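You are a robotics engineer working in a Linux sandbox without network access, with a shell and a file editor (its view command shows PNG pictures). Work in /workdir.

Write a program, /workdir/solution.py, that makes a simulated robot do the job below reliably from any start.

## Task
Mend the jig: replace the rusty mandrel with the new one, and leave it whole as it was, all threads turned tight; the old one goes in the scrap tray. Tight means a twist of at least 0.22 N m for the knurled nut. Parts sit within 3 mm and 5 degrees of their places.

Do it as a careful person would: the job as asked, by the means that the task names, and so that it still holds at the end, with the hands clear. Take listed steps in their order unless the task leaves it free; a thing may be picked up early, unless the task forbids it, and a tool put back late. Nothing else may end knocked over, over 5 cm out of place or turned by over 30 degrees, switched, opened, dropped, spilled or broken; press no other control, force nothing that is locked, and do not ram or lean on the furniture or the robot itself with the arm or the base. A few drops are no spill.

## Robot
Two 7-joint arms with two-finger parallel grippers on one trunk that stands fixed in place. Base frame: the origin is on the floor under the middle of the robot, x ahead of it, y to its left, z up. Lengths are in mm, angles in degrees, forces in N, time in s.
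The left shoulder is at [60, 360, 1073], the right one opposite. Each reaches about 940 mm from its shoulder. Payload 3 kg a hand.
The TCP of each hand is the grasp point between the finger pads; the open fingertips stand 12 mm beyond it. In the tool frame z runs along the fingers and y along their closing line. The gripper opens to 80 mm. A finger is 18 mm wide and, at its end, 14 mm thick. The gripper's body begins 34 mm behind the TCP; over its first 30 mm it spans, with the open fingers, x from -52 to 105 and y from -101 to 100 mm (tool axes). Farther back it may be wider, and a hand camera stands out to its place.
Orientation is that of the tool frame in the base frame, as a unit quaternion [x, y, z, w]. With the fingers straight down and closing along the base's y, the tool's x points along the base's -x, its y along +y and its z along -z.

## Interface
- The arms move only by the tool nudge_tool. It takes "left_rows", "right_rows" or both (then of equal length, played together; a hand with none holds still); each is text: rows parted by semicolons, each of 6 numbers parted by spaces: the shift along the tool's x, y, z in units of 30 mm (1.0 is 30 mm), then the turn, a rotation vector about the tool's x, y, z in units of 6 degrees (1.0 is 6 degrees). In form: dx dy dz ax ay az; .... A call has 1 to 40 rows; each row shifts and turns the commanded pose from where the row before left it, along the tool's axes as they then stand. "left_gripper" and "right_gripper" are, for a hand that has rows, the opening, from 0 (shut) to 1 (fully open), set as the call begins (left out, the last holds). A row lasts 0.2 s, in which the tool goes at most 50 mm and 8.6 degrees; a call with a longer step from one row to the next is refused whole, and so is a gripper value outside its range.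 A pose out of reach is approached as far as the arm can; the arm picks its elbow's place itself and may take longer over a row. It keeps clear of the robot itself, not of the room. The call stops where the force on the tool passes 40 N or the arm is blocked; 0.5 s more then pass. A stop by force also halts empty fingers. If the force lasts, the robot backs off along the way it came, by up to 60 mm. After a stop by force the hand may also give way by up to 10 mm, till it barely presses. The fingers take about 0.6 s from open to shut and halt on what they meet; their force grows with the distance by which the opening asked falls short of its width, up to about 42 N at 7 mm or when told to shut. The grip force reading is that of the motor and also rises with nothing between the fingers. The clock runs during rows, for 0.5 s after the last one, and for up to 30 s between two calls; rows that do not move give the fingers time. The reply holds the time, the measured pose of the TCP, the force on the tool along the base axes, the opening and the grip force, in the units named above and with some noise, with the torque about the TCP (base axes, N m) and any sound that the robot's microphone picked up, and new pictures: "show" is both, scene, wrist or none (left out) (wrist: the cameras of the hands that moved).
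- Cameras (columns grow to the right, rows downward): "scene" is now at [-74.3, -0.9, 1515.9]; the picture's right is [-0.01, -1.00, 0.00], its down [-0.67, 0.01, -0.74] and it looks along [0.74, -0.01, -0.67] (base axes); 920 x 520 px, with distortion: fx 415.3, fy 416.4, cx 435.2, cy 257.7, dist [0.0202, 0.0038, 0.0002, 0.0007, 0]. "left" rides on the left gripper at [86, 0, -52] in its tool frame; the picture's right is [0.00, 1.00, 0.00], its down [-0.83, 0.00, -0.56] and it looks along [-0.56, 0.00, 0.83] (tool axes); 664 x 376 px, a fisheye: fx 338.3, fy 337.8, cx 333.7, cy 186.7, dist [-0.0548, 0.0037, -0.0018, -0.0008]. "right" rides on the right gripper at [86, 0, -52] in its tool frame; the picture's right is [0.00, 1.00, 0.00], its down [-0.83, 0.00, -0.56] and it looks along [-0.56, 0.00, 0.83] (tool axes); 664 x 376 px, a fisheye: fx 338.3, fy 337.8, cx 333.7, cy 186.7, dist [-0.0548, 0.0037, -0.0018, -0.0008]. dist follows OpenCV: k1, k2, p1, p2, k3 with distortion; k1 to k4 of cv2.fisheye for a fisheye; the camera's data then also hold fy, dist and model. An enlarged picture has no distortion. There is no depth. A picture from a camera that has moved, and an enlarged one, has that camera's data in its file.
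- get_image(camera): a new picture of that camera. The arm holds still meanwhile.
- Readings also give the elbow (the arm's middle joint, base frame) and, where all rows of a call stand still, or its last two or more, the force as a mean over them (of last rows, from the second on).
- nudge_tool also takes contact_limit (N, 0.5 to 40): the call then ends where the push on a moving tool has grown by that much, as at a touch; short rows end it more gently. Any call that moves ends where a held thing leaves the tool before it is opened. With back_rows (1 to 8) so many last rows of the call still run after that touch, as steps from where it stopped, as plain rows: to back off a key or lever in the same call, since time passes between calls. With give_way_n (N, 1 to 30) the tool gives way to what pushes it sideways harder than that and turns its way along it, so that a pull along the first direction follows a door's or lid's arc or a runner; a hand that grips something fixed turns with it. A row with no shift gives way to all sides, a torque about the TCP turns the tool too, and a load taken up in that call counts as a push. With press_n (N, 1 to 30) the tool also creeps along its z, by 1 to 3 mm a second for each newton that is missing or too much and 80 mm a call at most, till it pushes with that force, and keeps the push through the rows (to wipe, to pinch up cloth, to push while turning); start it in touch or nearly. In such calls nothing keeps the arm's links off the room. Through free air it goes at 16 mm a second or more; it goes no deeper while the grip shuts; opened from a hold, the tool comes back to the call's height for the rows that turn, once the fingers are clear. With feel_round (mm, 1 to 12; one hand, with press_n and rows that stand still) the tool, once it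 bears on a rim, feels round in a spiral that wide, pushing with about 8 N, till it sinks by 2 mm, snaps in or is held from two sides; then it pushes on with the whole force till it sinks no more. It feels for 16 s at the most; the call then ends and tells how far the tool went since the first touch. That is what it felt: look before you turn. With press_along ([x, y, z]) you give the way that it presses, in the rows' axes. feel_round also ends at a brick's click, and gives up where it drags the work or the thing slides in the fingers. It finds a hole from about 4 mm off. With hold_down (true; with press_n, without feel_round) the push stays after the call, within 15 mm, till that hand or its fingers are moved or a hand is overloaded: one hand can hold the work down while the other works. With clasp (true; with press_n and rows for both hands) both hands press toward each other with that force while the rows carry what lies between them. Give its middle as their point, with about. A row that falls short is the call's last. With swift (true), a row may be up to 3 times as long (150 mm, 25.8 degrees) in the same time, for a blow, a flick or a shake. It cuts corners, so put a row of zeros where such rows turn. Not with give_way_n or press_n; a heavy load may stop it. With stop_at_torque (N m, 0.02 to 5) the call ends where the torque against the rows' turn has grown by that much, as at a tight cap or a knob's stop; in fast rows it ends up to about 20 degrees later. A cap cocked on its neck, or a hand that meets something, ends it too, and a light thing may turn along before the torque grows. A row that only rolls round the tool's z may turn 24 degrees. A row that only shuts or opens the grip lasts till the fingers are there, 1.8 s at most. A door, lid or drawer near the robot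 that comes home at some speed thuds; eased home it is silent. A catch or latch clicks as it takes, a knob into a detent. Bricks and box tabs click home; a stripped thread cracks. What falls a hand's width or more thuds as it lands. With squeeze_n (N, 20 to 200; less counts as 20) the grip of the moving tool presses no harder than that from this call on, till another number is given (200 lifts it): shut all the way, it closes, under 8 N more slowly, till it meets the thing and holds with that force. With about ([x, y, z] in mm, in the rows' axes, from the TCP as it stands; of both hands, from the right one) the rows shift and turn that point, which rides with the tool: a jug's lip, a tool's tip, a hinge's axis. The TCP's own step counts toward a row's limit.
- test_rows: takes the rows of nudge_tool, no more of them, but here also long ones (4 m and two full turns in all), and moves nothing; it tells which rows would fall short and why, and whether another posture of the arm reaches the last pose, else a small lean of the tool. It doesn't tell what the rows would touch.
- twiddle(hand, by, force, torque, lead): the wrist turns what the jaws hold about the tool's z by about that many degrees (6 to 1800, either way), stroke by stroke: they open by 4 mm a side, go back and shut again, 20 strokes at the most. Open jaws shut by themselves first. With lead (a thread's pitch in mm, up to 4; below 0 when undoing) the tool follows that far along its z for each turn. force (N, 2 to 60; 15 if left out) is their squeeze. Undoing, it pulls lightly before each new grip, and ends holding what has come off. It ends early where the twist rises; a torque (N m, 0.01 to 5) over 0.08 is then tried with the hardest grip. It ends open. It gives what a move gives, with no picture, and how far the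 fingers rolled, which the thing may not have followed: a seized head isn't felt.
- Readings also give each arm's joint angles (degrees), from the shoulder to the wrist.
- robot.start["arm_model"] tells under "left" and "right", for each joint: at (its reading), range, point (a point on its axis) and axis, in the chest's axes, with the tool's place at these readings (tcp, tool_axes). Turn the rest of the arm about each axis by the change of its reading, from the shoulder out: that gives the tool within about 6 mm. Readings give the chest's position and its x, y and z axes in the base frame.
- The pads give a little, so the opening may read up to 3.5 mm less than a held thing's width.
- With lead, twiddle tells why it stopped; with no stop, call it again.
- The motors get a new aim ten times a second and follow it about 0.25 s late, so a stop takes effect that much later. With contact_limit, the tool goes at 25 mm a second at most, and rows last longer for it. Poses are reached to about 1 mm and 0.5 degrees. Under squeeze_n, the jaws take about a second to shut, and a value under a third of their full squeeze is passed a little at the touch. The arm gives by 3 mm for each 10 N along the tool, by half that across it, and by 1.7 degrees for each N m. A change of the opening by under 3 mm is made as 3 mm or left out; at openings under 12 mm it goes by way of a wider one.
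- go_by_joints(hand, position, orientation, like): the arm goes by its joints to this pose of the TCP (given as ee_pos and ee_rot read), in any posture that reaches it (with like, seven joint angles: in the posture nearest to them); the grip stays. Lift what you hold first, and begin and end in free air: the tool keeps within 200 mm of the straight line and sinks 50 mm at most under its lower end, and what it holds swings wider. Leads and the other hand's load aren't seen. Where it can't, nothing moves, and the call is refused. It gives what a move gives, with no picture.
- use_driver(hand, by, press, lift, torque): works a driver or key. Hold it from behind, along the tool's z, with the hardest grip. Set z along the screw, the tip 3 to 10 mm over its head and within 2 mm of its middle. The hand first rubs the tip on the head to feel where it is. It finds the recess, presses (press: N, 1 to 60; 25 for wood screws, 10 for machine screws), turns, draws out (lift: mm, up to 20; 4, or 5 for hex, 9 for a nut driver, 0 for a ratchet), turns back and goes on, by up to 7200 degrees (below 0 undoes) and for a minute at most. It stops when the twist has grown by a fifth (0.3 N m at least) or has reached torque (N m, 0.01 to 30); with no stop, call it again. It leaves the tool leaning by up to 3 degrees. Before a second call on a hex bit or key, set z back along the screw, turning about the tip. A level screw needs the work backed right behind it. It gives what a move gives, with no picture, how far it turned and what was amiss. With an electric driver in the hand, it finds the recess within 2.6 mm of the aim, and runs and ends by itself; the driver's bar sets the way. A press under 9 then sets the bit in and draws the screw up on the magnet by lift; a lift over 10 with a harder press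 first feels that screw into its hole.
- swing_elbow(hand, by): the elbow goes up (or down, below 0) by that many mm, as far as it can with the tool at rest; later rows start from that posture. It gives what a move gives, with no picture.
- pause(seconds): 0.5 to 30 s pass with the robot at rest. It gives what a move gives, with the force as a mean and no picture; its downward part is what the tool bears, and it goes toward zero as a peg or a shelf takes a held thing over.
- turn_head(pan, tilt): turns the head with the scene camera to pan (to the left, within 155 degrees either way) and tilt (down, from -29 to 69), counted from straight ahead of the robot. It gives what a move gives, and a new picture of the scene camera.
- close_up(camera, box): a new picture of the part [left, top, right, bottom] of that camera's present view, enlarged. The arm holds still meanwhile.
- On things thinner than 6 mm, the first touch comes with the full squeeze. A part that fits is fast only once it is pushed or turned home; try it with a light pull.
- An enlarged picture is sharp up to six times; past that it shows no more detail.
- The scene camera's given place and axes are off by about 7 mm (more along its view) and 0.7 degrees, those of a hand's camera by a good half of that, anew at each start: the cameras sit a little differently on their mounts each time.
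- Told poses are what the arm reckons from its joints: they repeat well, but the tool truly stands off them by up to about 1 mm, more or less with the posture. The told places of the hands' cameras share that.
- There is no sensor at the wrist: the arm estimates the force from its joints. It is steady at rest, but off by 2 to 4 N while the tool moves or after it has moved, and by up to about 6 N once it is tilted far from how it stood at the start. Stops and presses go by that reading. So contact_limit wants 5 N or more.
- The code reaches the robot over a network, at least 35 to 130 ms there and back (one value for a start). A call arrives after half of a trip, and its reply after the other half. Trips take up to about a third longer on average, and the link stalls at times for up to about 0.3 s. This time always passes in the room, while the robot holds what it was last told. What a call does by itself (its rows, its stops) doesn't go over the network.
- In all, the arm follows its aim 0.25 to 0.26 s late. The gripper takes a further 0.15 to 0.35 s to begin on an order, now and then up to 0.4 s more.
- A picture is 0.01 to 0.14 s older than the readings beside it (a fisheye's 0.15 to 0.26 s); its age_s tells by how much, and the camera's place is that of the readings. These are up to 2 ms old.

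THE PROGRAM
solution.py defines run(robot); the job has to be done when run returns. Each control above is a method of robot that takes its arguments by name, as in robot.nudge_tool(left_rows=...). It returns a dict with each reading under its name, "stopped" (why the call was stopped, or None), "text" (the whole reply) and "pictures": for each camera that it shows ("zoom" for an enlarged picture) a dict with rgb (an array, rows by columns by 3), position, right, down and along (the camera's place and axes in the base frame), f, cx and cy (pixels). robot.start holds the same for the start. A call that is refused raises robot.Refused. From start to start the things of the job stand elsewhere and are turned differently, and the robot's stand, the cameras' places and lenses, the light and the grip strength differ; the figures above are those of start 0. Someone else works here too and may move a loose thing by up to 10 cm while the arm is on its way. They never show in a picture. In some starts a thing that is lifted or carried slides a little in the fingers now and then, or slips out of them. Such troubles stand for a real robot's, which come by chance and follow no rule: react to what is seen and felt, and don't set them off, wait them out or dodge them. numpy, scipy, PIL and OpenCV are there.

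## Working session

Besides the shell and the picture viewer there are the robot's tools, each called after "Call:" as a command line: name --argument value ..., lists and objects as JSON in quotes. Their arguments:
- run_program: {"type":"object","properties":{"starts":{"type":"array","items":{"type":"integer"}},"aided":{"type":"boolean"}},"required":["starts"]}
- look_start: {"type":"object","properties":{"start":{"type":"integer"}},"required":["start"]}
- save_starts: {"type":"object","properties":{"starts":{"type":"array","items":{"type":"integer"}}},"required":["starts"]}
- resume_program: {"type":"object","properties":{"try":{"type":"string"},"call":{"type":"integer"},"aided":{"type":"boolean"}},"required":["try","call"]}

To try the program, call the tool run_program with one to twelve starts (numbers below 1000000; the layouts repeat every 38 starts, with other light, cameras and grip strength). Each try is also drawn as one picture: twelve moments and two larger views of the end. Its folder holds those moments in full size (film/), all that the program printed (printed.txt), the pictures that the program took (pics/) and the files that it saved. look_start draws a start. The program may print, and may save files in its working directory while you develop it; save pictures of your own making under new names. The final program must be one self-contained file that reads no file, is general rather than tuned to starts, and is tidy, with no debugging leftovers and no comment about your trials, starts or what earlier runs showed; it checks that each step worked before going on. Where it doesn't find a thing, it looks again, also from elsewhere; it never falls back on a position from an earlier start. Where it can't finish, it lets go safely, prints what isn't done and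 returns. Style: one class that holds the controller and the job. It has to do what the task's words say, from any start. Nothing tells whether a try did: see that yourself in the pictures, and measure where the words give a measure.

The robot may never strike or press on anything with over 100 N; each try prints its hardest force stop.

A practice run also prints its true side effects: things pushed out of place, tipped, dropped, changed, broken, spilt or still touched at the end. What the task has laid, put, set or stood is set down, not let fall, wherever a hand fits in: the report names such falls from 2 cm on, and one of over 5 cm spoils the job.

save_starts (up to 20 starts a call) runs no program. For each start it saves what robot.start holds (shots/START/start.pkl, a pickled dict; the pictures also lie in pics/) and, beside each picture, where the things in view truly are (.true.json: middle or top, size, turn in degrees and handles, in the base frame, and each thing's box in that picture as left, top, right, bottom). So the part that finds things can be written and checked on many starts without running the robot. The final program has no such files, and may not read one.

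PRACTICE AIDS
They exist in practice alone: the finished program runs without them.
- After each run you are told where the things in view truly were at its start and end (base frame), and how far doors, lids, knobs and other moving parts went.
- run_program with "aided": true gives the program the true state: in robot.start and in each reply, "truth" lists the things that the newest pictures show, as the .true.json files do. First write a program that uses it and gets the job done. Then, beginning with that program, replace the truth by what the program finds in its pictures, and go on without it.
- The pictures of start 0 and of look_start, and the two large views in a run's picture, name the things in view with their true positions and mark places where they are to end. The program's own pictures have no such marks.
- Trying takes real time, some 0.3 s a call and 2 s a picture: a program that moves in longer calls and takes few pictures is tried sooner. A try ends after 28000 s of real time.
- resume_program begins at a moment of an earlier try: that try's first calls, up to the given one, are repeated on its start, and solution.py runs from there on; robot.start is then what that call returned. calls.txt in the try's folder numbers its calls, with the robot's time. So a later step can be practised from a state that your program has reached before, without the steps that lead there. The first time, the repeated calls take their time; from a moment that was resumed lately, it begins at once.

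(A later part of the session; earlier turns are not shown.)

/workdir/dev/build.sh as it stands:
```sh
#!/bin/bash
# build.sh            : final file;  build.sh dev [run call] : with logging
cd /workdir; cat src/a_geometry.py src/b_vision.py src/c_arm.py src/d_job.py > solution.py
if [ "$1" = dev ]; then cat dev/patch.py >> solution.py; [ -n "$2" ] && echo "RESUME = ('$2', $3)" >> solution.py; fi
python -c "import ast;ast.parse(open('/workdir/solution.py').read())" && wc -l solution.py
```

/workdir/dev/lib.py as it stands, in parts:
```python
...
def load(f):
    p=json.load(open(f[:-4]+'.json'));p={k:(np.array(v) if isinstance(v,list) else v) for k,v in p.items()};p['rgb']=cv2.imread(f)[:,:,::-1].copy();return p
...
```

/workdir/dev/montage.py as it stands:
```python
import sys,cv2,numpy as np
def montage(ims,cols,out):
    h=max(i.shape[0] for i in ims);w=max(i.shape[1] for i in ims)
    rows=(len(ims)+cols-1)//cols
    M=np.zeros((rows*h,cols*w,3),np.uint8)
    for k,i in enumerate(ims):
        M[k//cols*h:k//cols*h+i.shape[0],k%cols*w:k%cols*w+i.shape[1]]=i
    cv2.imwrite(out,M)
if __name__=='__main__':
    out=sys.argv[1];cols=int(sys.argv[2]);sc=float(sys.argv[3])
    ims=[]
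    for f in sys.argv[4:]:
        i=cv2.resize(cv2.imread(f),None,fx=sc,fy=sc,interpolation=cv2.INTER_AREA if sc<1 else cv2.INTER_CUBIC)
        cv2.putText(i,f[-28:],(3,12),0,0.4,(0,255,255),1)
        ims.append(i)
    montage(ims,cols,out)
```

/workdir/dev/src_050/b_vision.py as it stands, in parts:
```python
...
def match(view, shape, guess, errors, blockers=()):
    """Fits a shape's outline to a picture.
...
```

```bash
cd /workdir && ls shots | head -50 | tr '\n' ' '; python - <<'E'
import json,glob
for f in sorted(glob.glob('/workdir/shots/*/pics/*scene*.true.json')+glob.glob('/workdir/shots/*/*scene*.true.json'))[:1]:
    print(f); print(open(f).read()[:1500])
import numpy as np
ys=[]
for f in glob.glob('/workdir/shots/**/*scene*.true.json',recursive=True):
    d=json.load(open(f)); d=d if isinstance(d,list) else d.get('things',d)
    c={t['name']:t.get('centre') for t in d}
    if c.get('new mandrel') and c.get('jig'): ys.append([c['new mandrel'][0]-c['jig'][0], c['new mandrel'][1]])
ys=np.array(ys); print(len(ys), ys.min(0) if len(ys) else '', ys.max(0) if len(ys) else '')
E
```

```text
0 1 10 11 12 13 14 15 16 17 18 19 2 20 21 22 23 24 25 26 27 28 29 3 30 31 32 33 34 35 36 37 4 5 6 7 8 9 /workdir/shots/0/pics/000_scene.true.json
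{"time_s": 0.0, "things": [{"name": "new mandrel", "centre": [802.0, -197.0, 798.0], "size": [18.0, 18.0, 132.0], "yaw": -68.0, "tilt": 0, "foot_top_z": [732.0, 864.0], "box": [495, 215, 503, 250]}, {"name": "paper rest", "centre": [785.0, -30.0, 782.0], "size": [128.0, 40.0, 12.0], "yaw": -90.0, "tilt": 0, "foot_top_z": [776.0, 788.0], "box": [416, 237, 463, 250]}, {"name": "knurled nut", "centre": [785.0, -30.0, 764.0], "size": [35.0, 35.0, 16.0], "yaw": -90.0, "tilt": 0, "foot_top_z": [756.0, 772.0], "box": [433, 250, 446, 254]}, {"name": "rusty mandrel", "centre": [785.0, -30.0, 810.0], "size": [18.0, 18.0, 132.0], "yaw": -90.0, "tilt": 0, "foot_top_z": [744.0, 876.0], "box": [437, 215, 442, 244]}, {"name": "scrap tray", "top": [795.0, 173.0, 724.0], "size": [94.0, 184.0], "yaw": -55.0}, {"name": "scrap tray", "centre": [795.0, 173.0, 735.0], "size": [100.0, 190.0, 30.0], "yaw": -55.0, "tilt": 0, "foot_top_z": [720.0, 750.0], "box": [336, 227, 399, 283]}, {"name": "mandrel holder", "centre": [830.0, -185.0, 735.0], "size": [70.0, 120.0, 30.0], "yaw": -68.0, "tilt": 0, "foot_top_z": [720.0, 750.0], "box": [472, 227, 514, 266]}]}
0  
```

```bash
cd /workdir && dev/build.sh && grep -c "development only" solution.py; df -h /workdir | tail -1
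```

```text
1774 solution.py
0
/dev/vda        252G   14G   69G  17% /
```

Call:
run_program --starts '[114,117,120,123,126,129,132,135,138,141,144,147]' --aided false

```text
start 114: the program ran to its end; ended at 526 s after 278 calls; force stops 1, the hardest at 40 N; side effects: none; picture: runs/051_start114/film.png
truly, at the start (base frame, mm): new mandrel middle [802.0, -197.0, 798.0], turned -68.0 degrees; paper rest middle [785.0, -30.0, 782.0], turned -90.0 degrees; knurled nut middle [785.0, -30.0, 764.0], turned -90.0 degrees; rusty mandrel middle [785.0, -30.0, 810.0], turned -90.0 degrees; scrap tray top [795.0, 173.0, 724.0], turned -55.0 degrees; scrap tray middle [795.0, 173.0, 735.0], turned -55.0 degrees; mandrel holder middle [830.0, -185.0, 735.0], turned -68.0 degrees
truly, at the end (base frame, mm): new mandrel middle [785.0, -30.0, 810.0], turned -19.0 degrees; paper rest middle [785.0, -30.0, 782.0], turned -90.0 degrees; knurled nut middle [785.0, -30.0, 764.0], turned 43.0 degrees; rusty mandrel middle [798.0, 176.0, 730.0], turned 124.0 degrees; scrap tray top [795.0, 173.0, 724.0], turned -55.0 degrees; top plate middle [680.0, 580.0, 732.0], turned -90.0 degrees; catch tray middle [795.0, 535.0, 731.0], turned -90.0 degrees; scrap tray middle [795.0, 173.0, 735.0], turned -55.0 degrees; mandrel holder middle [829.0, -186.0, 735.0], turned -68.0 degrees; thumb nut middle [655.0, 687.0, 728.0], turned -90.0 degrees; hand wheel middle [787.0, 660.0, 747.0], turned 112.0 degrees; thumb nut middle [713.0, 687.0, 728.0], turned -90.0 degrees
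The jig is mended, and the rusty mandrel lies in the scrap tray.

start 117: the program ran to its end; ended at 580 s after 297 calls; force stops 0; side effects: none; picture: runs/051_start117/film.png
truly, at the start (base frame, mm): new mandrel middle [693.0, -205.0, 798.0], turned -99.0 degrees; paper rest middle [735.0, -30.0, 782.0], turned -90.0 degrees; knurled nut middle [735.0, -30.0, 764.0], turned -90.0 degrees; rusty mandrel middle [735.0, -30.0, 810.0], turned -90.0 degrees; scrap tray top [723.0, 214.0, 724.0], turned -86.0 degrees; mandrel holder middle [723.0, -210.0, 735.0], turned -99.0 degrees; scrap tray middle [723.0, 214.0, 735.0], turned -86.0 degrees
truly, at the end (base frame, mm): new mandrel middle [735.0, -30.0, 810.0], turned -89.0 degrees; paper rest middle [735.0, -31.0, 782.0], turned -90.0 degrees; knurled nut middle [735.0, -30.0, 764.0], turned -43.0 degrees; rusty mandrel middle [724.0, 214.0, 730.0], turned 94.0 degrees; scrap tray top [723.0, 214.0, 724.0], turned -86.0 degrees; mandrel holder middle [723.0, -210.0, 735.0], turned -99.0 degrees; scrap tray middle [723.0, 214.0, 735.0], turned -86.0 degrees; catch tray middle [745.0, 535.0, 731.0], turned -90.0 degrees; top plate middle [630.0, 580.0, 732.0], turned -90.0 degrees; hand wheel middle [737.0, 660.0, 747.0], turned 112.0 degrees; thumb nut middle [605.0, 687.0, 728.0], turned -90.0 degrees; thumb nut middle [663.0, 687.0, 728.0], turned -90.0 degrees; steel roller middle [800.0, 652.0, 743.0], turned 5.0 degrees; roller rest middle [795.0, 660.0, 732.0], turned -90.0 degrees
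286 s: the knurled nut slipped out of the fingers
The jig is mended, and the rusty mandrel lies in the scrap tray.

start 120: the program ran to its end; ended at 558 s after 285 calls; force stops 0; side effects: none; picture: runs/051_start120/film.png
truly, at the start (base frame, mm): new mandrel middle [729.0, -294.0, 798.0], turned -57.0 degrees; paper rest middle [735.0, -80.0, 782.0], turned -90.0 degrees; knurled nut middle [735.0, -80.0, 764.0], turned -90.0 degrees; rusty mandrel middle [735.0, -80.0, 810.0], turned -90.0 degrees; scrap tray top [832.0, 122.0, 724.0], turned -111.0 degrees; mandrel holder middle [754.0, -278.0, 735.0], turned -57.0 degrees
truly, at the end (base frame, mm): new mandrel middle [735.0, -80.0, 810.0], turned -28.0 degrees; paper rest middle [735.0, -80.0, 782.0], turned -90.0 degrees; knurled nut middle [735.0, -80.0, 764.0], turned -84.0 degrees; rusty mandrel middle [833.0, 123.0, 730.0], turned 68.0 degrees; scrap tray top [832.0, 122.0, 724.0], turned -111.0 degrees; mandrel holder middle [754.0, -278.0, 735.0], turned -57.0 degrees; top plate middle [630.0, 530.0, 732.0], turned -90.0 degrees; catch tray middle [745.0, 485.0, 731.0], turned -90.0 degrees; hand wheel middle [737.0, 610.0, 747.0], turned 112.0 degrees; thumb nut middle [605.0, 637.0, 728.0], turned -90.0 degrees; thumb nut middle [663.0, 637.0, 728.0], turned -90.0 degrees; steel roller middle [800.0, 602.0, 743.0], turned 5.0 degrees; roller rest middle [795.0, 610.0, 732.0], turned -90.0 degrees; thumb nut middle [605.0, 695.0, 728.0], turned -90.0 degrees; brass roller middle [857.0, 610.0, 745.0], turned 0.0 degrees; thumb nut middle [663.0, 695.0, 728.0], turned -90.0 degrees
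468 s: the paper rest is not where it was expected
The jig is mended, and the rusty mandrel lies in the scrap tray.

start 123: the program ran to its end; ended at 493 s after 267 calls; force stops 0; side effects: none; picture: runs/051_start123/film.png
truly, at the start (base frame, mm): new mandrel middle [794.0, -221.0, 798.0], turned -85.0 degrees; paper rest middle [785.0, -80.0, 782.0], turned -90.0 degrees; knurled nut middle [785.0, -80.0, 764.0], turned -90.0 degrees; rusty mandrel middle [785.0, -80.0, 810.0], turned -90.0 degrees; scrap tray top [816.0, 199.0, 724.0], turned -74.0 degrees; scrap tray middle [816.0, 199.0, 735.0], turned -74.0 degrees; mandrel holder middle [824.0, -219.0, 735.0], turned -85.0 degrees
truly, at the end (base frame, mm): new mandrel middle [785.0, -80.0, 810.0], turned -74.0 degrees; paper rest middle [785.0, -81.0, 782.0], turned -90.0 degrees; knurled nut middle [785.0, -80.0, 764.0], turned -28.0 degrees; rusty mandrel middle [815.0, 201.0, 730.0], turned -75.0 degrees; scrap tray top [816.0, 199.0, 724.0], turned -74.0 degrees; top plate middle [680.0, 530.0, 732.0], turned -90.0 degrees; catch tray middle [795.0, 485.0, 731.0], turned -90.0 degrees; mandrel holder middle [824.0, -219.0, 735.0], turned -85.0 degrees; thumb nut middle [655.0, 637.0, 728.0], turned -90.0 degrees; hand wheel middle [787.0, 610.0, 747.0], turned 112.0 degrees; scrap tray middle [816.0, 199.0, 735.0], turned -74.0 degrees; thumb nut middle [713.0, 637.0, 728.0], turned -90.0 degrees; steel roller middle [850.0, 602.0, 743.0], turned 5.0 degrees; thumb nut middle [655.0, 695.0, 728.0], turned -90.0 degrees; thumb nut middle [713.0, 695.0, 728.0], turned -90.0 degrees; roller rest middle [845.0, 610.0, 732.0], turned -90.0 degrees
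The jig is mended, and the rusty mandrel lies in the scrap tray.

start 126: the program ran to its end; ended at 512 s after 265 calls; force stops 0; side effects: none; picture: runs/051_start126/film.png
truly, at the start (base frame, mm): new mandrel middle [722.0, -253.0, 798.0], turned -102.0 degrees; paper rest middle [735.0, -30.0, 782.0], turned -90.0 degrees; knurled nut middle [735.0, -30.0, 764.0], turned -90.0 degrees; rusty mandrel middle [735.0, -30.0, 810.0], turned -90.0 degrees; scrap tray top [801.0, 225.0, 724.0], turned -122.0 degrees; mandrel holder middle [751.0, -259.0, 735.0], turned -102.0 degrees; scrap tray middle [801.0, 225.0, 735.0], turned -122.0 degrees; catch tray middle [745.0, 535.0, 731.0], turned -90.0 degrees; top plate middle [630.0, 580.0, 732.0], turned -90.0 degrees
truly, at the end (base frame, mm): new mandrel middle [735.0, -30.0, 810.0], turned -87.0 degrees; paper rest middle [735.0, -30.0, 782.0], turned -90.0 degrees; knurled nut middle [735.0, -30.0, 764.0], turned 70.0 degrees; rusty mandrel middle [799.0, 228.0, 730.0], turned -122.0 degrees; scrap tray top [802.0, 227.0, 724.0], turned -122.0 degrees; mandrel holder middle [750.0, -259.0, 735.0], turned -102.0 degrees; catch tray middle [745.0, 535.0, 731.0], turned -90.0 degrees; top plate middle [630.0, 580.0, 732.0], turned -90.0 degrees; scrap tray middle [802.0, 227.0, 735.0], turned -122.0 degrees; hand wheel middle [737.0, 660.0, 747.0], turned 112.0 degrees; thumb nut middle [605.0, 687.0, 728.0], turned -90.0 degrees; thumb nut middle [663.0, 687.0, 728.0], turned -90.0 degrees; steel roller middle [800.0, 652.0, 743.0], turned 5.0 degrees; roller rest middle [795.0, 660.0, 732.0], turned -90.0 degrees
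The jig is mended, and the rusty mandrel lies in the scrap tray.

start 129: the program ran to its end; ended at 734 s after 378 calls; force stops 1, the hardest at 51 N; side effects: none; picture: runs/051_start129/film.png
truly, at the start (base frame, mm): new mandrel middle [715.0, -262.0, 798.0], turned -126.0 degrees; paper rest middle [735.0, -30.0, 782.0], turned -90.0 degrees; knurled nut middle [735.0, -30.0, 764.0], turned -90.0 degrees; rusty mandrel middle [735.0, -30.0, 810.0], turned -90.0 degrees; scrap tray top [726.0, 267.0, 724.0], turned -67.0 degrees; mandrel holder middle [739.0, -280.0, 735.0], turned -126.0 degrees; scrap tray middle [726.0, 267.0, 735.0], turned -67.0 degrees
truly, at the end (base frame, mm): new mandrel middle [735.0, -31.0, 810.0], turned -97.0 degrees; paper rest middle [735.0, -31.0, 782.0], turned -90.0 degrees; knurled nut middle [735.0, -30.0, 764.0], turned -7.0 degrees; rusty mandrel middle [729.0, 267.0, 730.0], turned 111.0 degrees; scrap tray top [726.0, 267.0, 724.0], turned -67.0 degrees; mandrel holder middle [739.0, -280.0, 735.0], turned -126.0 degrees; scrap tray middle [726.0, 267.0, 735.0], turned -67.0 degrees; catch tray middle [745.0, 535.0, 731.0], turned -90.0 degrees; top plate middle [630.0, 580.0, 732.0], turned -90.0 degrees; hand wheel middle [737.0, 660.0, 747.0], turned 112.0 degrees; thumb nut middle [605.0, 687.0, 728.0], turned -90.0 degrees; thumb nut middle [663.0, 687.0, 728.0], turned -90.0 degrees; steel roller middle [800.0, 652.0, 743.0], turned 5.0 degrees; roller rest middle [795.0, 660.0, 732.0], turned -90.0 degrees
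170 s: the knurled nut slipped out of the fingers
326 s: the knurled nut slipped out of the fingers
394 s: the knurled nut needs another grip
595 s: the rusty mandrel slipped out of the fingers
The jig is mended, and the rusty mandrel lies in the scrap tray.

start 132: the program ran to its end; ended at 491 s after 272 calls; force stops 1, the hardest at 50 N; side effects: none; picture: runs/051_start132/film.png
truly, at the start (base frame, mm): new mandrel middle [609.0, -252.0, 798.0], turned -121.0 degrees; paper rest middle [735.0, -30.0, 782.0], turned -90.0 degrees; knurled nut middle [735.0, -30.0, 764.0], turned -90.0 degrees; rusty mandrel middle [735.0, -30.0, 810.0], turned -90.0 degrees; scrap tray top [800.0, 155.0, 724.0], turned -96.0 degrees; mandrel holder middle [635.0, -268.0, 735.0], turned -121.0 degrees; scrap tray middle [800.0, 155.0, 735.0], turned -96.0 degrees
truly, at the end (base frame, mm): new mandrel middle [735.0, -30.0, 810.0], turned -104.0 degrees; paper rest middle [735.0, -30.0, 782.0], turned -90.0 degrees; knurled nut middle [735.0, -30.0, 764.0], turned 48.0 degrees; rusty mandrel middle [803.0, 154.0, 730.0], turned 83.0 degrees; scrap tray top [800.0, 155.0, 724.0], turned -96.0 degrees; mandrel holder middle [635.0, -268.0, 735.0], turned -121.0 degrees; catch tray middle [745.0, 535.0, 731.0], turned -90.0 degrees; top plate middle [630.0, 580.0, 732.0], turned -90.0 degrees; hand wheel middle [737.0, 660.0, 747.0], turned 112.0 degrees; scrap tray middle [800.0, 155.0, 735.0], turned -96.0 degrees; thumb nut middle [605.0, 687.0, 728.0], turned -90.0 degrees; thumb nut middle [663.0, 687.0, 728.0], turned -90.0 degrees; steel roller middle [800.0, 652.0, 743.0], turned 5.0 degrees; roller rest middle [795.0, 660.0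, 732.0], turned -90.0 degrees
The jig is mended, and the rusty mandrel lies in the scrap tray.

start 135: the program ran to its end; ended at 573 s after 294 calls; force stops 0; side effects: none; picture: runs/051_start135/film.png
truly, at the start (base frame, mm): new mandrel middle [821.0, -276.0, 798.0], turned -71.0 degrees; paper rest middle [735.0, -30.0, 782.0], turned -90.0 degrees; knurled nut middle [735.0, -30.0, 764.0], turned -90.0 degrees; rusty mandrel middle [735.0, -30.0, 810.0], turned -90.0 degrees; scrap tray top [763.0, 164.0, 724.0], turned -64.0 degrees; scrap tray middle [763.0, 164.0, 735.0], turned -64.0 degrees; mandrel holder middle [850.0, -266.0, 735.0], turned -71.0 degrees
truly, at the end (base frame, mm): new mandrel middle [735.0, -30.0, 810.0], turned -40.0 degrees; paper rest middle [735.0, -30.0, 782.0], turned -90.0 degrees; knurled nut middle [735.0, -30.0, 764.0], turned -23.0 degrees; rusty mandrel middle [765.0, 164.0, 730.0], turned 116.0 degrees; scrap tray top [763.0, 164.0, 724.0], turned -64.0 degrees; catch tray middle [745.0, 535.0, 731.0], turned -90.0 degrees; top plate middle [630.0, 580.0, 732.0], turned -90.0 degrees; mandrel holder middle [850.0, -266.0, 735.0], turned -71.0 degrees; scrap tray middle [763.0, 164.0, 735.0], turned -64.0 degrees; hand wheel middle [737.0, 660.0, 747.0], turned 112.0 degrees; thumb nut middle [605.0, 687.0, 728.0], turned -90.0 degrees; thumb nut middle [663.0, 687.0, 728.0], turned -90.0 degrees; steel roller middle [800.0, 652.0, 743.0], turned 5.0 degrees; roller rest middle [795.0, 660.0, 732.0], turned -90.0 degrees
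486 s: the paper rest is not where it was expected
The jig is mended, and the rusty mandrel lies in the scrap tray.

start 138: the program ran to its end; ended at 501 s after 268 calls; force stops 0; side effects: none; picture: runs/051_start138/film.png
truly, at the start (base frame, mm): new mandrel middle [741.0, -249.0, 798.0], turned -122.0 degrees; paper rest middle [735.0, -30.0, 782.0], turned -90.0 degrees; knurled nut middle [735.0, -30.0, 764.0], turned -90.0 degrees; rusty mandrel middle [735.0, -30.0, 810.0], turned -90.0 degrees; scrap tray top [833.0, 249.0, 724.0], turned -119.0 degrees; scrap tray middle [833.0, 249.0, 735.0], turned -119.0 degrees; mandrel holder middle [767.0, -264.0, 735.0], turned -122.0 degrees
truly, at the end (base frame, mm): new mandrel middle [735.0, -30.0, 810.0], turned -92.0 degrees; paper rest middle [735.0, -30.0, 782.0], turned -90.0 degrees; knurled nut middle [735.0, -30.0, 764.0], turned -28.0 degrees; rusty mandrel middle [832.0, 251.0, 730.0], turned -120.0 degrees; scrap tray top [834.0, 250.0, 724.0], turned -119.0 degrees; mandrel holder middle [767.0, -264.0, 735.0], turned -122.0 degrees; catch tray middle [745.0, 535.0, 731.0], turned -90.0 degrees; top plate middle [630.0, 580.0, 732.0], turned -90.0 degrees; scrap tray middle [834.0, 250.0, 735.0], turned -119.0 degrees; hand wheel middle [737.0, 660.0, 747.0], turned 112.0 degrees; thumb nut middle [605.0, 687.0, 728.0], turned -90.0 degrees; thumb nut middle [663.0, 687.0, 728.0], turned -90.0 degrees; steel roller middle [800.0, 652.0, 743.0], turned 5.0 degrees; roller rest middle [795.0, 660.0, 732.0], turned -90.0 degrees
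The jig is mended, and the rusty mandrel lies in the scrap tray.

start 141: the program ran to its end; ended at 605 s after 309 calls; force stops 1, the hardest at 40 N; side effects: none; picture: runs/051_start141/film.png
truly, at the start (base frame, mm): new mandrel middle [671.0, -259.0, 798.0], turned -95.0 degrees; paper rest middle [735.0, -30.0, 782.0], turned -90.0 degrees; knurled nut middle [735.0, -30.0, 764.0], turned -90.0 degrees; rusty mandrel middle [735.0, -30.0, 810.0], turned -90.0 degrees; scrap tray top [721.0, 205.0, 724.0], turned -56.0 degrees; mandrel holder middle [701.0, -262.0, 735.0], turned -95.0 degrees; scrap tray middle [721.0, 205.0, 735.0], turned -56.0 degrees; leaflet middle [957.0, 108.0, 853.0], turned -88.0 degrees
truly, at the end (base frame, mm): new mandrel middle [735.0, -30.0, 810.0], turned -84.0 degrees; paper rest middle [735.0, -31.0, 782.0], turned -90.0 degrees; knurled nut middle [735.0, -30.0, 764.0], turned -8.0 degrees; rusty mandrel middle [724.0, 206.0, 730.0], turned 124.0 degrees; scrap tray top [721.0, 205.0, 724.0], turned -56.0 degrees; mandrel holder middle [701.0, -262.0, 735.0], turned -95.0 degrees; catch tray middle [745.0, 535.0, 731.0], turned -90.0 degrees; scrap tray middle [721.0, 205.0, 735.0], turned -56.0 degrees; top plate middle [630.0, 580.0, 732.0], turned -90.0 degrees; hand wheel middle [737.0, 660.0, 747.0], turned 112.0 degrees; thumb nut middle [605.0, 687.0, 728.0], turned -90.0 degrees; thumb nut middle [663.0, 687.0, 728.0], turned -90.0 degrees; steel roller middle [800.0, 652.0, 743.0], turned 5.0 degrees; roller rest middle [795.0, 660.0, 732.0], turned -90.0 degrees
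465 s: the paper rest is not where it was expected
519 s: no hand can take the paper rest
The jig is mended, and the rusty mandrel lies in the scrap tray.

start 144: the program ran to its end; ended at 593 s after 319 calls; force stops 0; side effects: none; picture: runs/051_start144/film.png
truly, at the start (base frame, mm): new mandrel middle [701.0, -250.0, 798.0], turned -73.0 degrees; paper rest middle [785.0, -80.0, 782.0], turned -90.0 degrees; knurled nut middle [785.0, -80.0, 764.0], turned -90.0 degrees; rusty mandrel middle [785.0, -80.0, 810.0], turned -90.0 degrees; scrap tray top [755.0, 166.0, 724.0], turned -58.0 degrees; mandrel holder middle [729.0, -241.0, 735.0], turned -73.0 degrees; scrap tray middle [755.0, 166.0, 735.0], turned -58.0 degrees
truly, at the end (base frame, mm): new mandrel middle [785.0, -80.0, 810.0], turned -57.0 degrees; paper rest middle [785.0, -81.0, 782.0], turned -91.0 degrees; knurled nut middle [785.0, -80.0, 764.0], turned -86.0 degrees; rusty mandrel middle [756.0, 166.0, 730.0], turned 120.0 degrees; scrap tray top [755.0, 166.0, 724.0], turned -58.0 degrees; mandrel holder middle [729.0, -241.0, 735.0], turned -73.0 degrees; top plate middle [680.0, 530.0, 732.0], turned -90.0 degrees; catch tray middle [795.0, 485.0, 731.0], turned -90.0 degrees; scrap tray middle [755.0, 166.0, 735.0], turned -58.0 degrees; thumb nut middle [655.0, 637.0, 728.0], turned -90.0 degrees; hand wheel middle [787.0, 610.0, 747.0], turned 112.0 degrees; thumb nut middle [713.0, 637.0, 728.0], turned -90.0 degrees; steel roller middle [850.0, 602.0, 743.0], turned 5.0 degrees; thumb nut middle [655.0, 695.0, 728.0], turned -90.0 degrees; thumb nut middle [713.0, 695.0, 728.0], turned -90.0 degrees; roller rest middle [845.0, 610.0,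 732.0], turned -90.0 degrees
505 s: the right hand did not get to its goal (it fell short)
The jig is mended, and the rusty mandrel lies in the scrap tray.

start 147: the program ran to its end; ended at 618 s after 312 calls; force stops 0; side effects: none; picture: runs/051_start147/film.png
truly, at the start (base frame, mm): new mandrel middle [623.0, -187.0, 798.0], turned -104.0 degrees; paper rest middle [735.0, -30.0, 782.0], turned -90.0 degrees; knurled nut middle [735.0, -30.0, 764.0], turned -90.0 degrees; rusty mandrel middle [735.0, -30.0, 810.0], turned -90.0 degrees; scrap tray top [718.0, 256.0, 724.0], turned -70.0 degrees; mandrel holder middle [652.0, -194.0, 735.0], turned -104.0 degrees; scrap tray middle [718.0, 256.0, 735.0], turned -70.0 degrees
truly, at the end (base frame, mm): new mandrel middle [735.0, -30.0, 810.0], turned -100.0 degrees; paper rest middle [735.0, -30.0, 782.0], turned -90.0 degrees; knurled nut middle [735.0, -30.0, 764.0], turned -24.0 degrees; rusty mandrel middle [721.0, 257.0, 730.0], turned 109.0 degrees; scrap tray top [718.0, 256.0, 724.0], turned -70.0 degrees; scrap tray middle [718.0, 256.0, 735.0], turned -70.0 degrees; mandrel holder middle [652.0, -194.0, 735.0], turned -104.0 degrees; catch tray middle [745.0, 535.0, 731.0], turned -90.0 degrees; top plate middle [630.0, 580.0, 732.0], turned -90.0 degrees; hand wheel middle [737.0, 660.0, 747.0], turned 112.0 degrees; thumb nut middle [605.0, 687.0, 728.0], turned -90.0 degrees; thumb nut middle [663.0, 687.0, 728.0], turned -90.0 degrees; steel roller middle [800.0, 652.0, 743.0], turned 5.0 degrees; roller rest middle [795.0, 660.0, 732.0], turned -90.0 degrees
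67 s: the paper rest slipped out of the fingers
515 s: the paper rest is not where it was expected
The jig is mended, and the rusty mandrel lies in the scrap tray.
```

View /workdir/runs/051_start141/film.png

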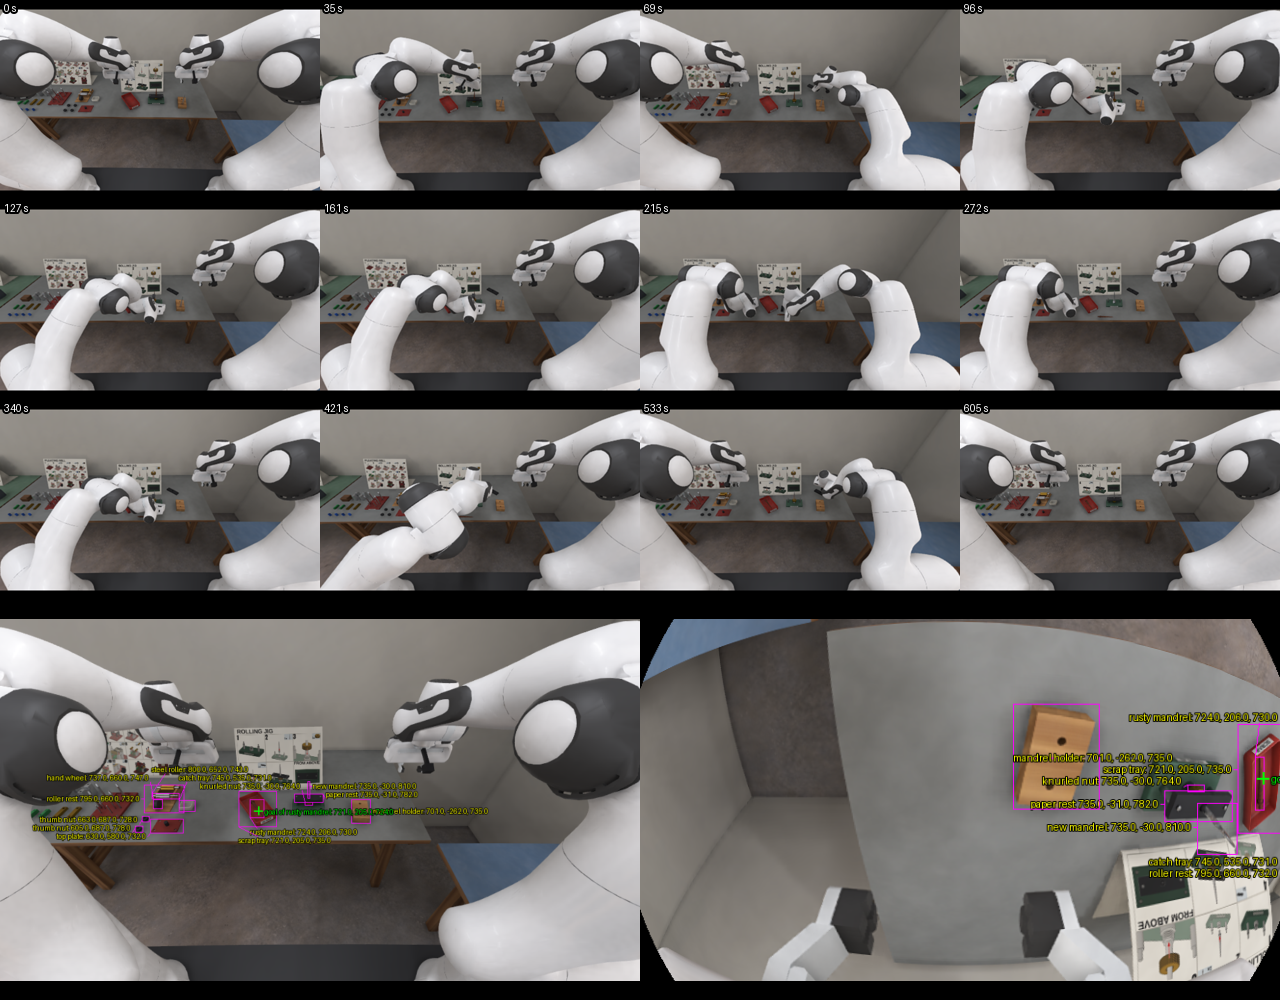

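```bash
cd /workdir; ls runs/051_start141 runs/051_start141/film; ls runs/051_start141/pics | tr '\n' ' ' | cut -c1-2500; sed -n 225,280p runs/051_start141/calls.txt | cut -c1-170
```

```text
runs/051_start141:
calls.txt
film
film.png
pics
printed.txt
solution.py

runs/051_start141/film:
00_0s.png
01_35s.png
02_69s.png
03_96s.png
04_127s.png
05_161s.png
06_215s.png
07_272s.png
08_340s.png
09_421s.png
10_533s.png
11_605s.png
000_left.json 000_left.png 000_right.json 000_right.png 000_scene.json 000_scene.png 005_scene.json 005_scene.png 006_zoom.json 006_zoom.png 013_zoom.json 013_zoom.png 015_zoom.json 015_zoom.png 024_zoom.json 024_zoom.png 026_zoom.json 026_zoom.png 032_zoom.json 032_zoom.png 042_zoom.json 042_zoom.png 050_zoom.json 050_zoom.png 061_zoom.json 061_zoom.png 067_zoom.json 067_zoom.png 098_zoom.json 098_zoom.png 112_zoom.json 112_zoom.png 117_zoom.json 117_zoom.png 126_zoom.json 126_zoom.png 134_zoom.json 134_zoom.png 139_zoom.json 139_zoom.png 144_zoom.json 144_zoom.png 153_zoom.json 153_zoom.png 157_zoom.json 157_zoom.png 162_zoom.json 162_zoom.png 166_zoom.json 166_zoom.png 171_zoom.json 171_zoom.png 175_zoom.json 175_zoom.png 180_zoom.json 180_zoom.png 186_zoom.json 186_zoom.png 190_zoom.json 190_zoom.png 196_zoom.json 196_zoom.png 213_zoom.json 213_zoom.png 257_zoom.json 257_zoom.png 262_zoom.json 262_zoom.png 271_zoom.json 271_zoom.png 279_zoom.json 279_zoom.png 285_zoom.json 285_zoom.png 290_zoom.json 290_zoom.png 296_zoom.json 296_zoom.png 300_zoom.json 300_zoom.png 313_zoom.json 313_zoom.png 318_zoom.json 318_zoom.png 322_zoom.json 322_zoom.png 328_zoom.json 328_zoom.png 336_zoom.json 336_zoom.png 340_zoom.json 340_zoom.png 347_zoom.json 347_zoom.png 350_scene.json 350_scene.png 351_zoom.json 351_zoom.png 
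225 427.5 s pause
226 427.5 s close_up
227 428.6 s nudge_tool
228 432.4 s nudge_tool
229 433.5 s nudge_tool
230 434.6 s nudge_tool
231 434.8 s test_rows
232 438.3 s nudge_tool
233 439.5 s swing_elbow
234 440.6 s pause
235 440.6 s close_up
236 441.3 s test_rows
237 443.0 s nudge_tool
238 447.0 s nudge_tool
239 447.9 s nudge_tool
240 449.6 s nudge_tool
241 450.7 s pause
242 450.7 s close_up
243 452.7 s test_rows
244 455.8 s nudge_tool
245 455.9 s test_rows
246 459.1 s nudge_tool
247 460.1 s pause
248 460.1 s close_up
249 462.1 s nudge_tool
250 462.1 s test_rows
251 463.9 s nudge_tool
252 464.9 s pause
253 464.9 s close_up
254 467.1 s nudge_tool
255 468.7 s nudge_tool
256 471.2 s pause
257 472.3 s pause
258 472.3 s close_up
259 482.9 s test_rows
260 485.6 s nudge_tool
261 486.7 s pause
262 486.7 s close_up
263 504.3 s nudge_tool
264 504.4 s test_rows
265 510.1 s nudge_tool
266 513.3 s nudge_tool
267 516.8 s nudge_tool
268 518.2 s nudge_tool
269 519.1 s nudge_tool
270 520.3 s nudge_tool
271 521.9 s nudge_tool
272 524.5 s pause
273 525.5 s pause
274 525.6 s close_up
275 532.8 s test_rows
276 538.6 s nudge_tool
277 539.6 s pause
278 539.7 s close_up
279 554.4 s test_rows
280 557.1 s nudge_tool
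```

```bash
cd /workdir && python - <<'E'
import json,glob,re,os
for st,t in ((141,465),(120,468),(135,486),(147,515)):
    calls=[l.split() for l in open(f'runs/051_start{st}/calls.txt') if re.match(r'\s*\d+ ',l)]
    cu=[float(c[1]) for c in calls if c[3]=='close_up']
    z=sorted(glob.glob(f'runs/051_start{st}/pics/*_zoom.png'))
    k=min(range(len(cu)),key=lambda i:abs(cu[i]-t))
    print(st,len(cu),len(z),k,cu[k-2:k+3])
    open(f'/tmp/l{st}','w').write(' '.join([z[6 if st==147 else 6]]+z[k-1:k+3]))
    print(z[3:9])
E
python dev/montage.py /tmp/m.jpg 5 0.3 $(cat /tmp/l141) $(cat /tmp/l120) $(cat /tmp/l135) $(cat /tmp/l147); python -c "
import cv2;print(cv2.imread('/tmp/m.jpg').shape)"
```

```text
141 44 44 33 [450.7, 460.1, 464.9, 472.3, 486.7]
['runs/051_start141/pics/024_zoom.png', 'runs/051_start141/pics/026_zoom.png', 'runs/051_start141/pics/032_zoom.png', 'runs/051_start141/pics/042_zoom.png', 'runs/051_start141/pics/050_zoom.png', 'runs/051_start141/pics/061_zoom.png']
120 42 42 33 [456.0, 463.1, 468.2, 475.6, 488.0]
['runs/051_start120/pics/023_zoom.png', 'runs/051_start120/pics/029_zoom.png', 'runs/051_start120/pics/039_zoom.png', 'runs/051_start120/pics/048_zoom.png', 'runs/051_start120/pics/057_zoom.png', 'runs/051_start120/pics/063_zoom.png']
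135 42 42 33 [469.8, 480.5, 485.6, 493.3, 505.6]
['runs/051_start135/pics/025_zoom.png', 'runs/051_start135/pics/027_zoom.png', 'runs/051_start135/pics/033_zoom.png', 'runs/051_start135/pics/044_zoom.png', 'runs/051_start135/pics/053_zoom.png', 'runs/051_start135/pics/064_zoom.png']
147 45 45 36 [500.6, 509.8, 515.0, 522.5, 536.9]
['runs/051_start147/pics/027_zoom.png', 'runs/051_start147/pics/029_zoom.png', 'runs/051_start147/pics/035_zoom.png', 'runs/051_start147/pics/046_zoom.png', 'runs/051_start147/pics/051_zoom.png', 'runs/051_start147/pics/057_zoom.png']
(796, 995, 3)
```

View /tmp/m.jpg

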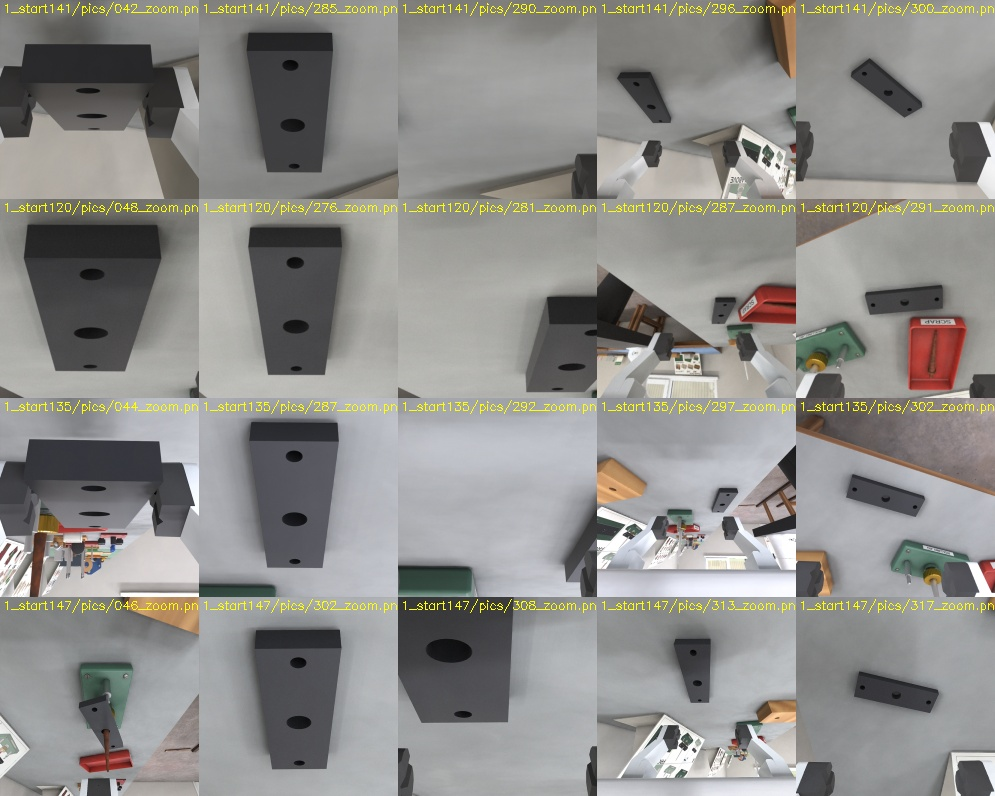

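```bash
cd /workdir && awk '$2>480 && $2<535' runs/051_start144/calls.txt | tr '\n' ';' | sed 's/nudge_tool/n/g' | cut -c1-1500; ls runs/051_start144/film
```

```text
258 481.7 s n;259 483.4 s n;260 484.6 s n;261 484.7 s test_rows;262 490.3 s n;263 491.3 s pause;264 491.4 s close_up;265 495.0 s n;266 499.4 s n;267 500.4 s pause;268 500.5 s close_up;269 504.1 s n;270 504.9 s n;271 507.4 s pause;272 507.6 s test_rows;273 512.4 s n;274 513.3 s n;275 514.4 s pause;276 514.4 s close_up;277 516.1 s n;278 520.6 s n;279 521.3 s n;280 522.3 s n;281 523.3 s pause;282 523.4 s close_up;283 525.0 s n;
00_0s.png
01_34s.png
02_67s.png
03_91s.png
04_115s.png
05_154s.png
06_196s.png
07_250s.png
08_318s.png
09_403s.png
10_504s.png
11_593s.png
```

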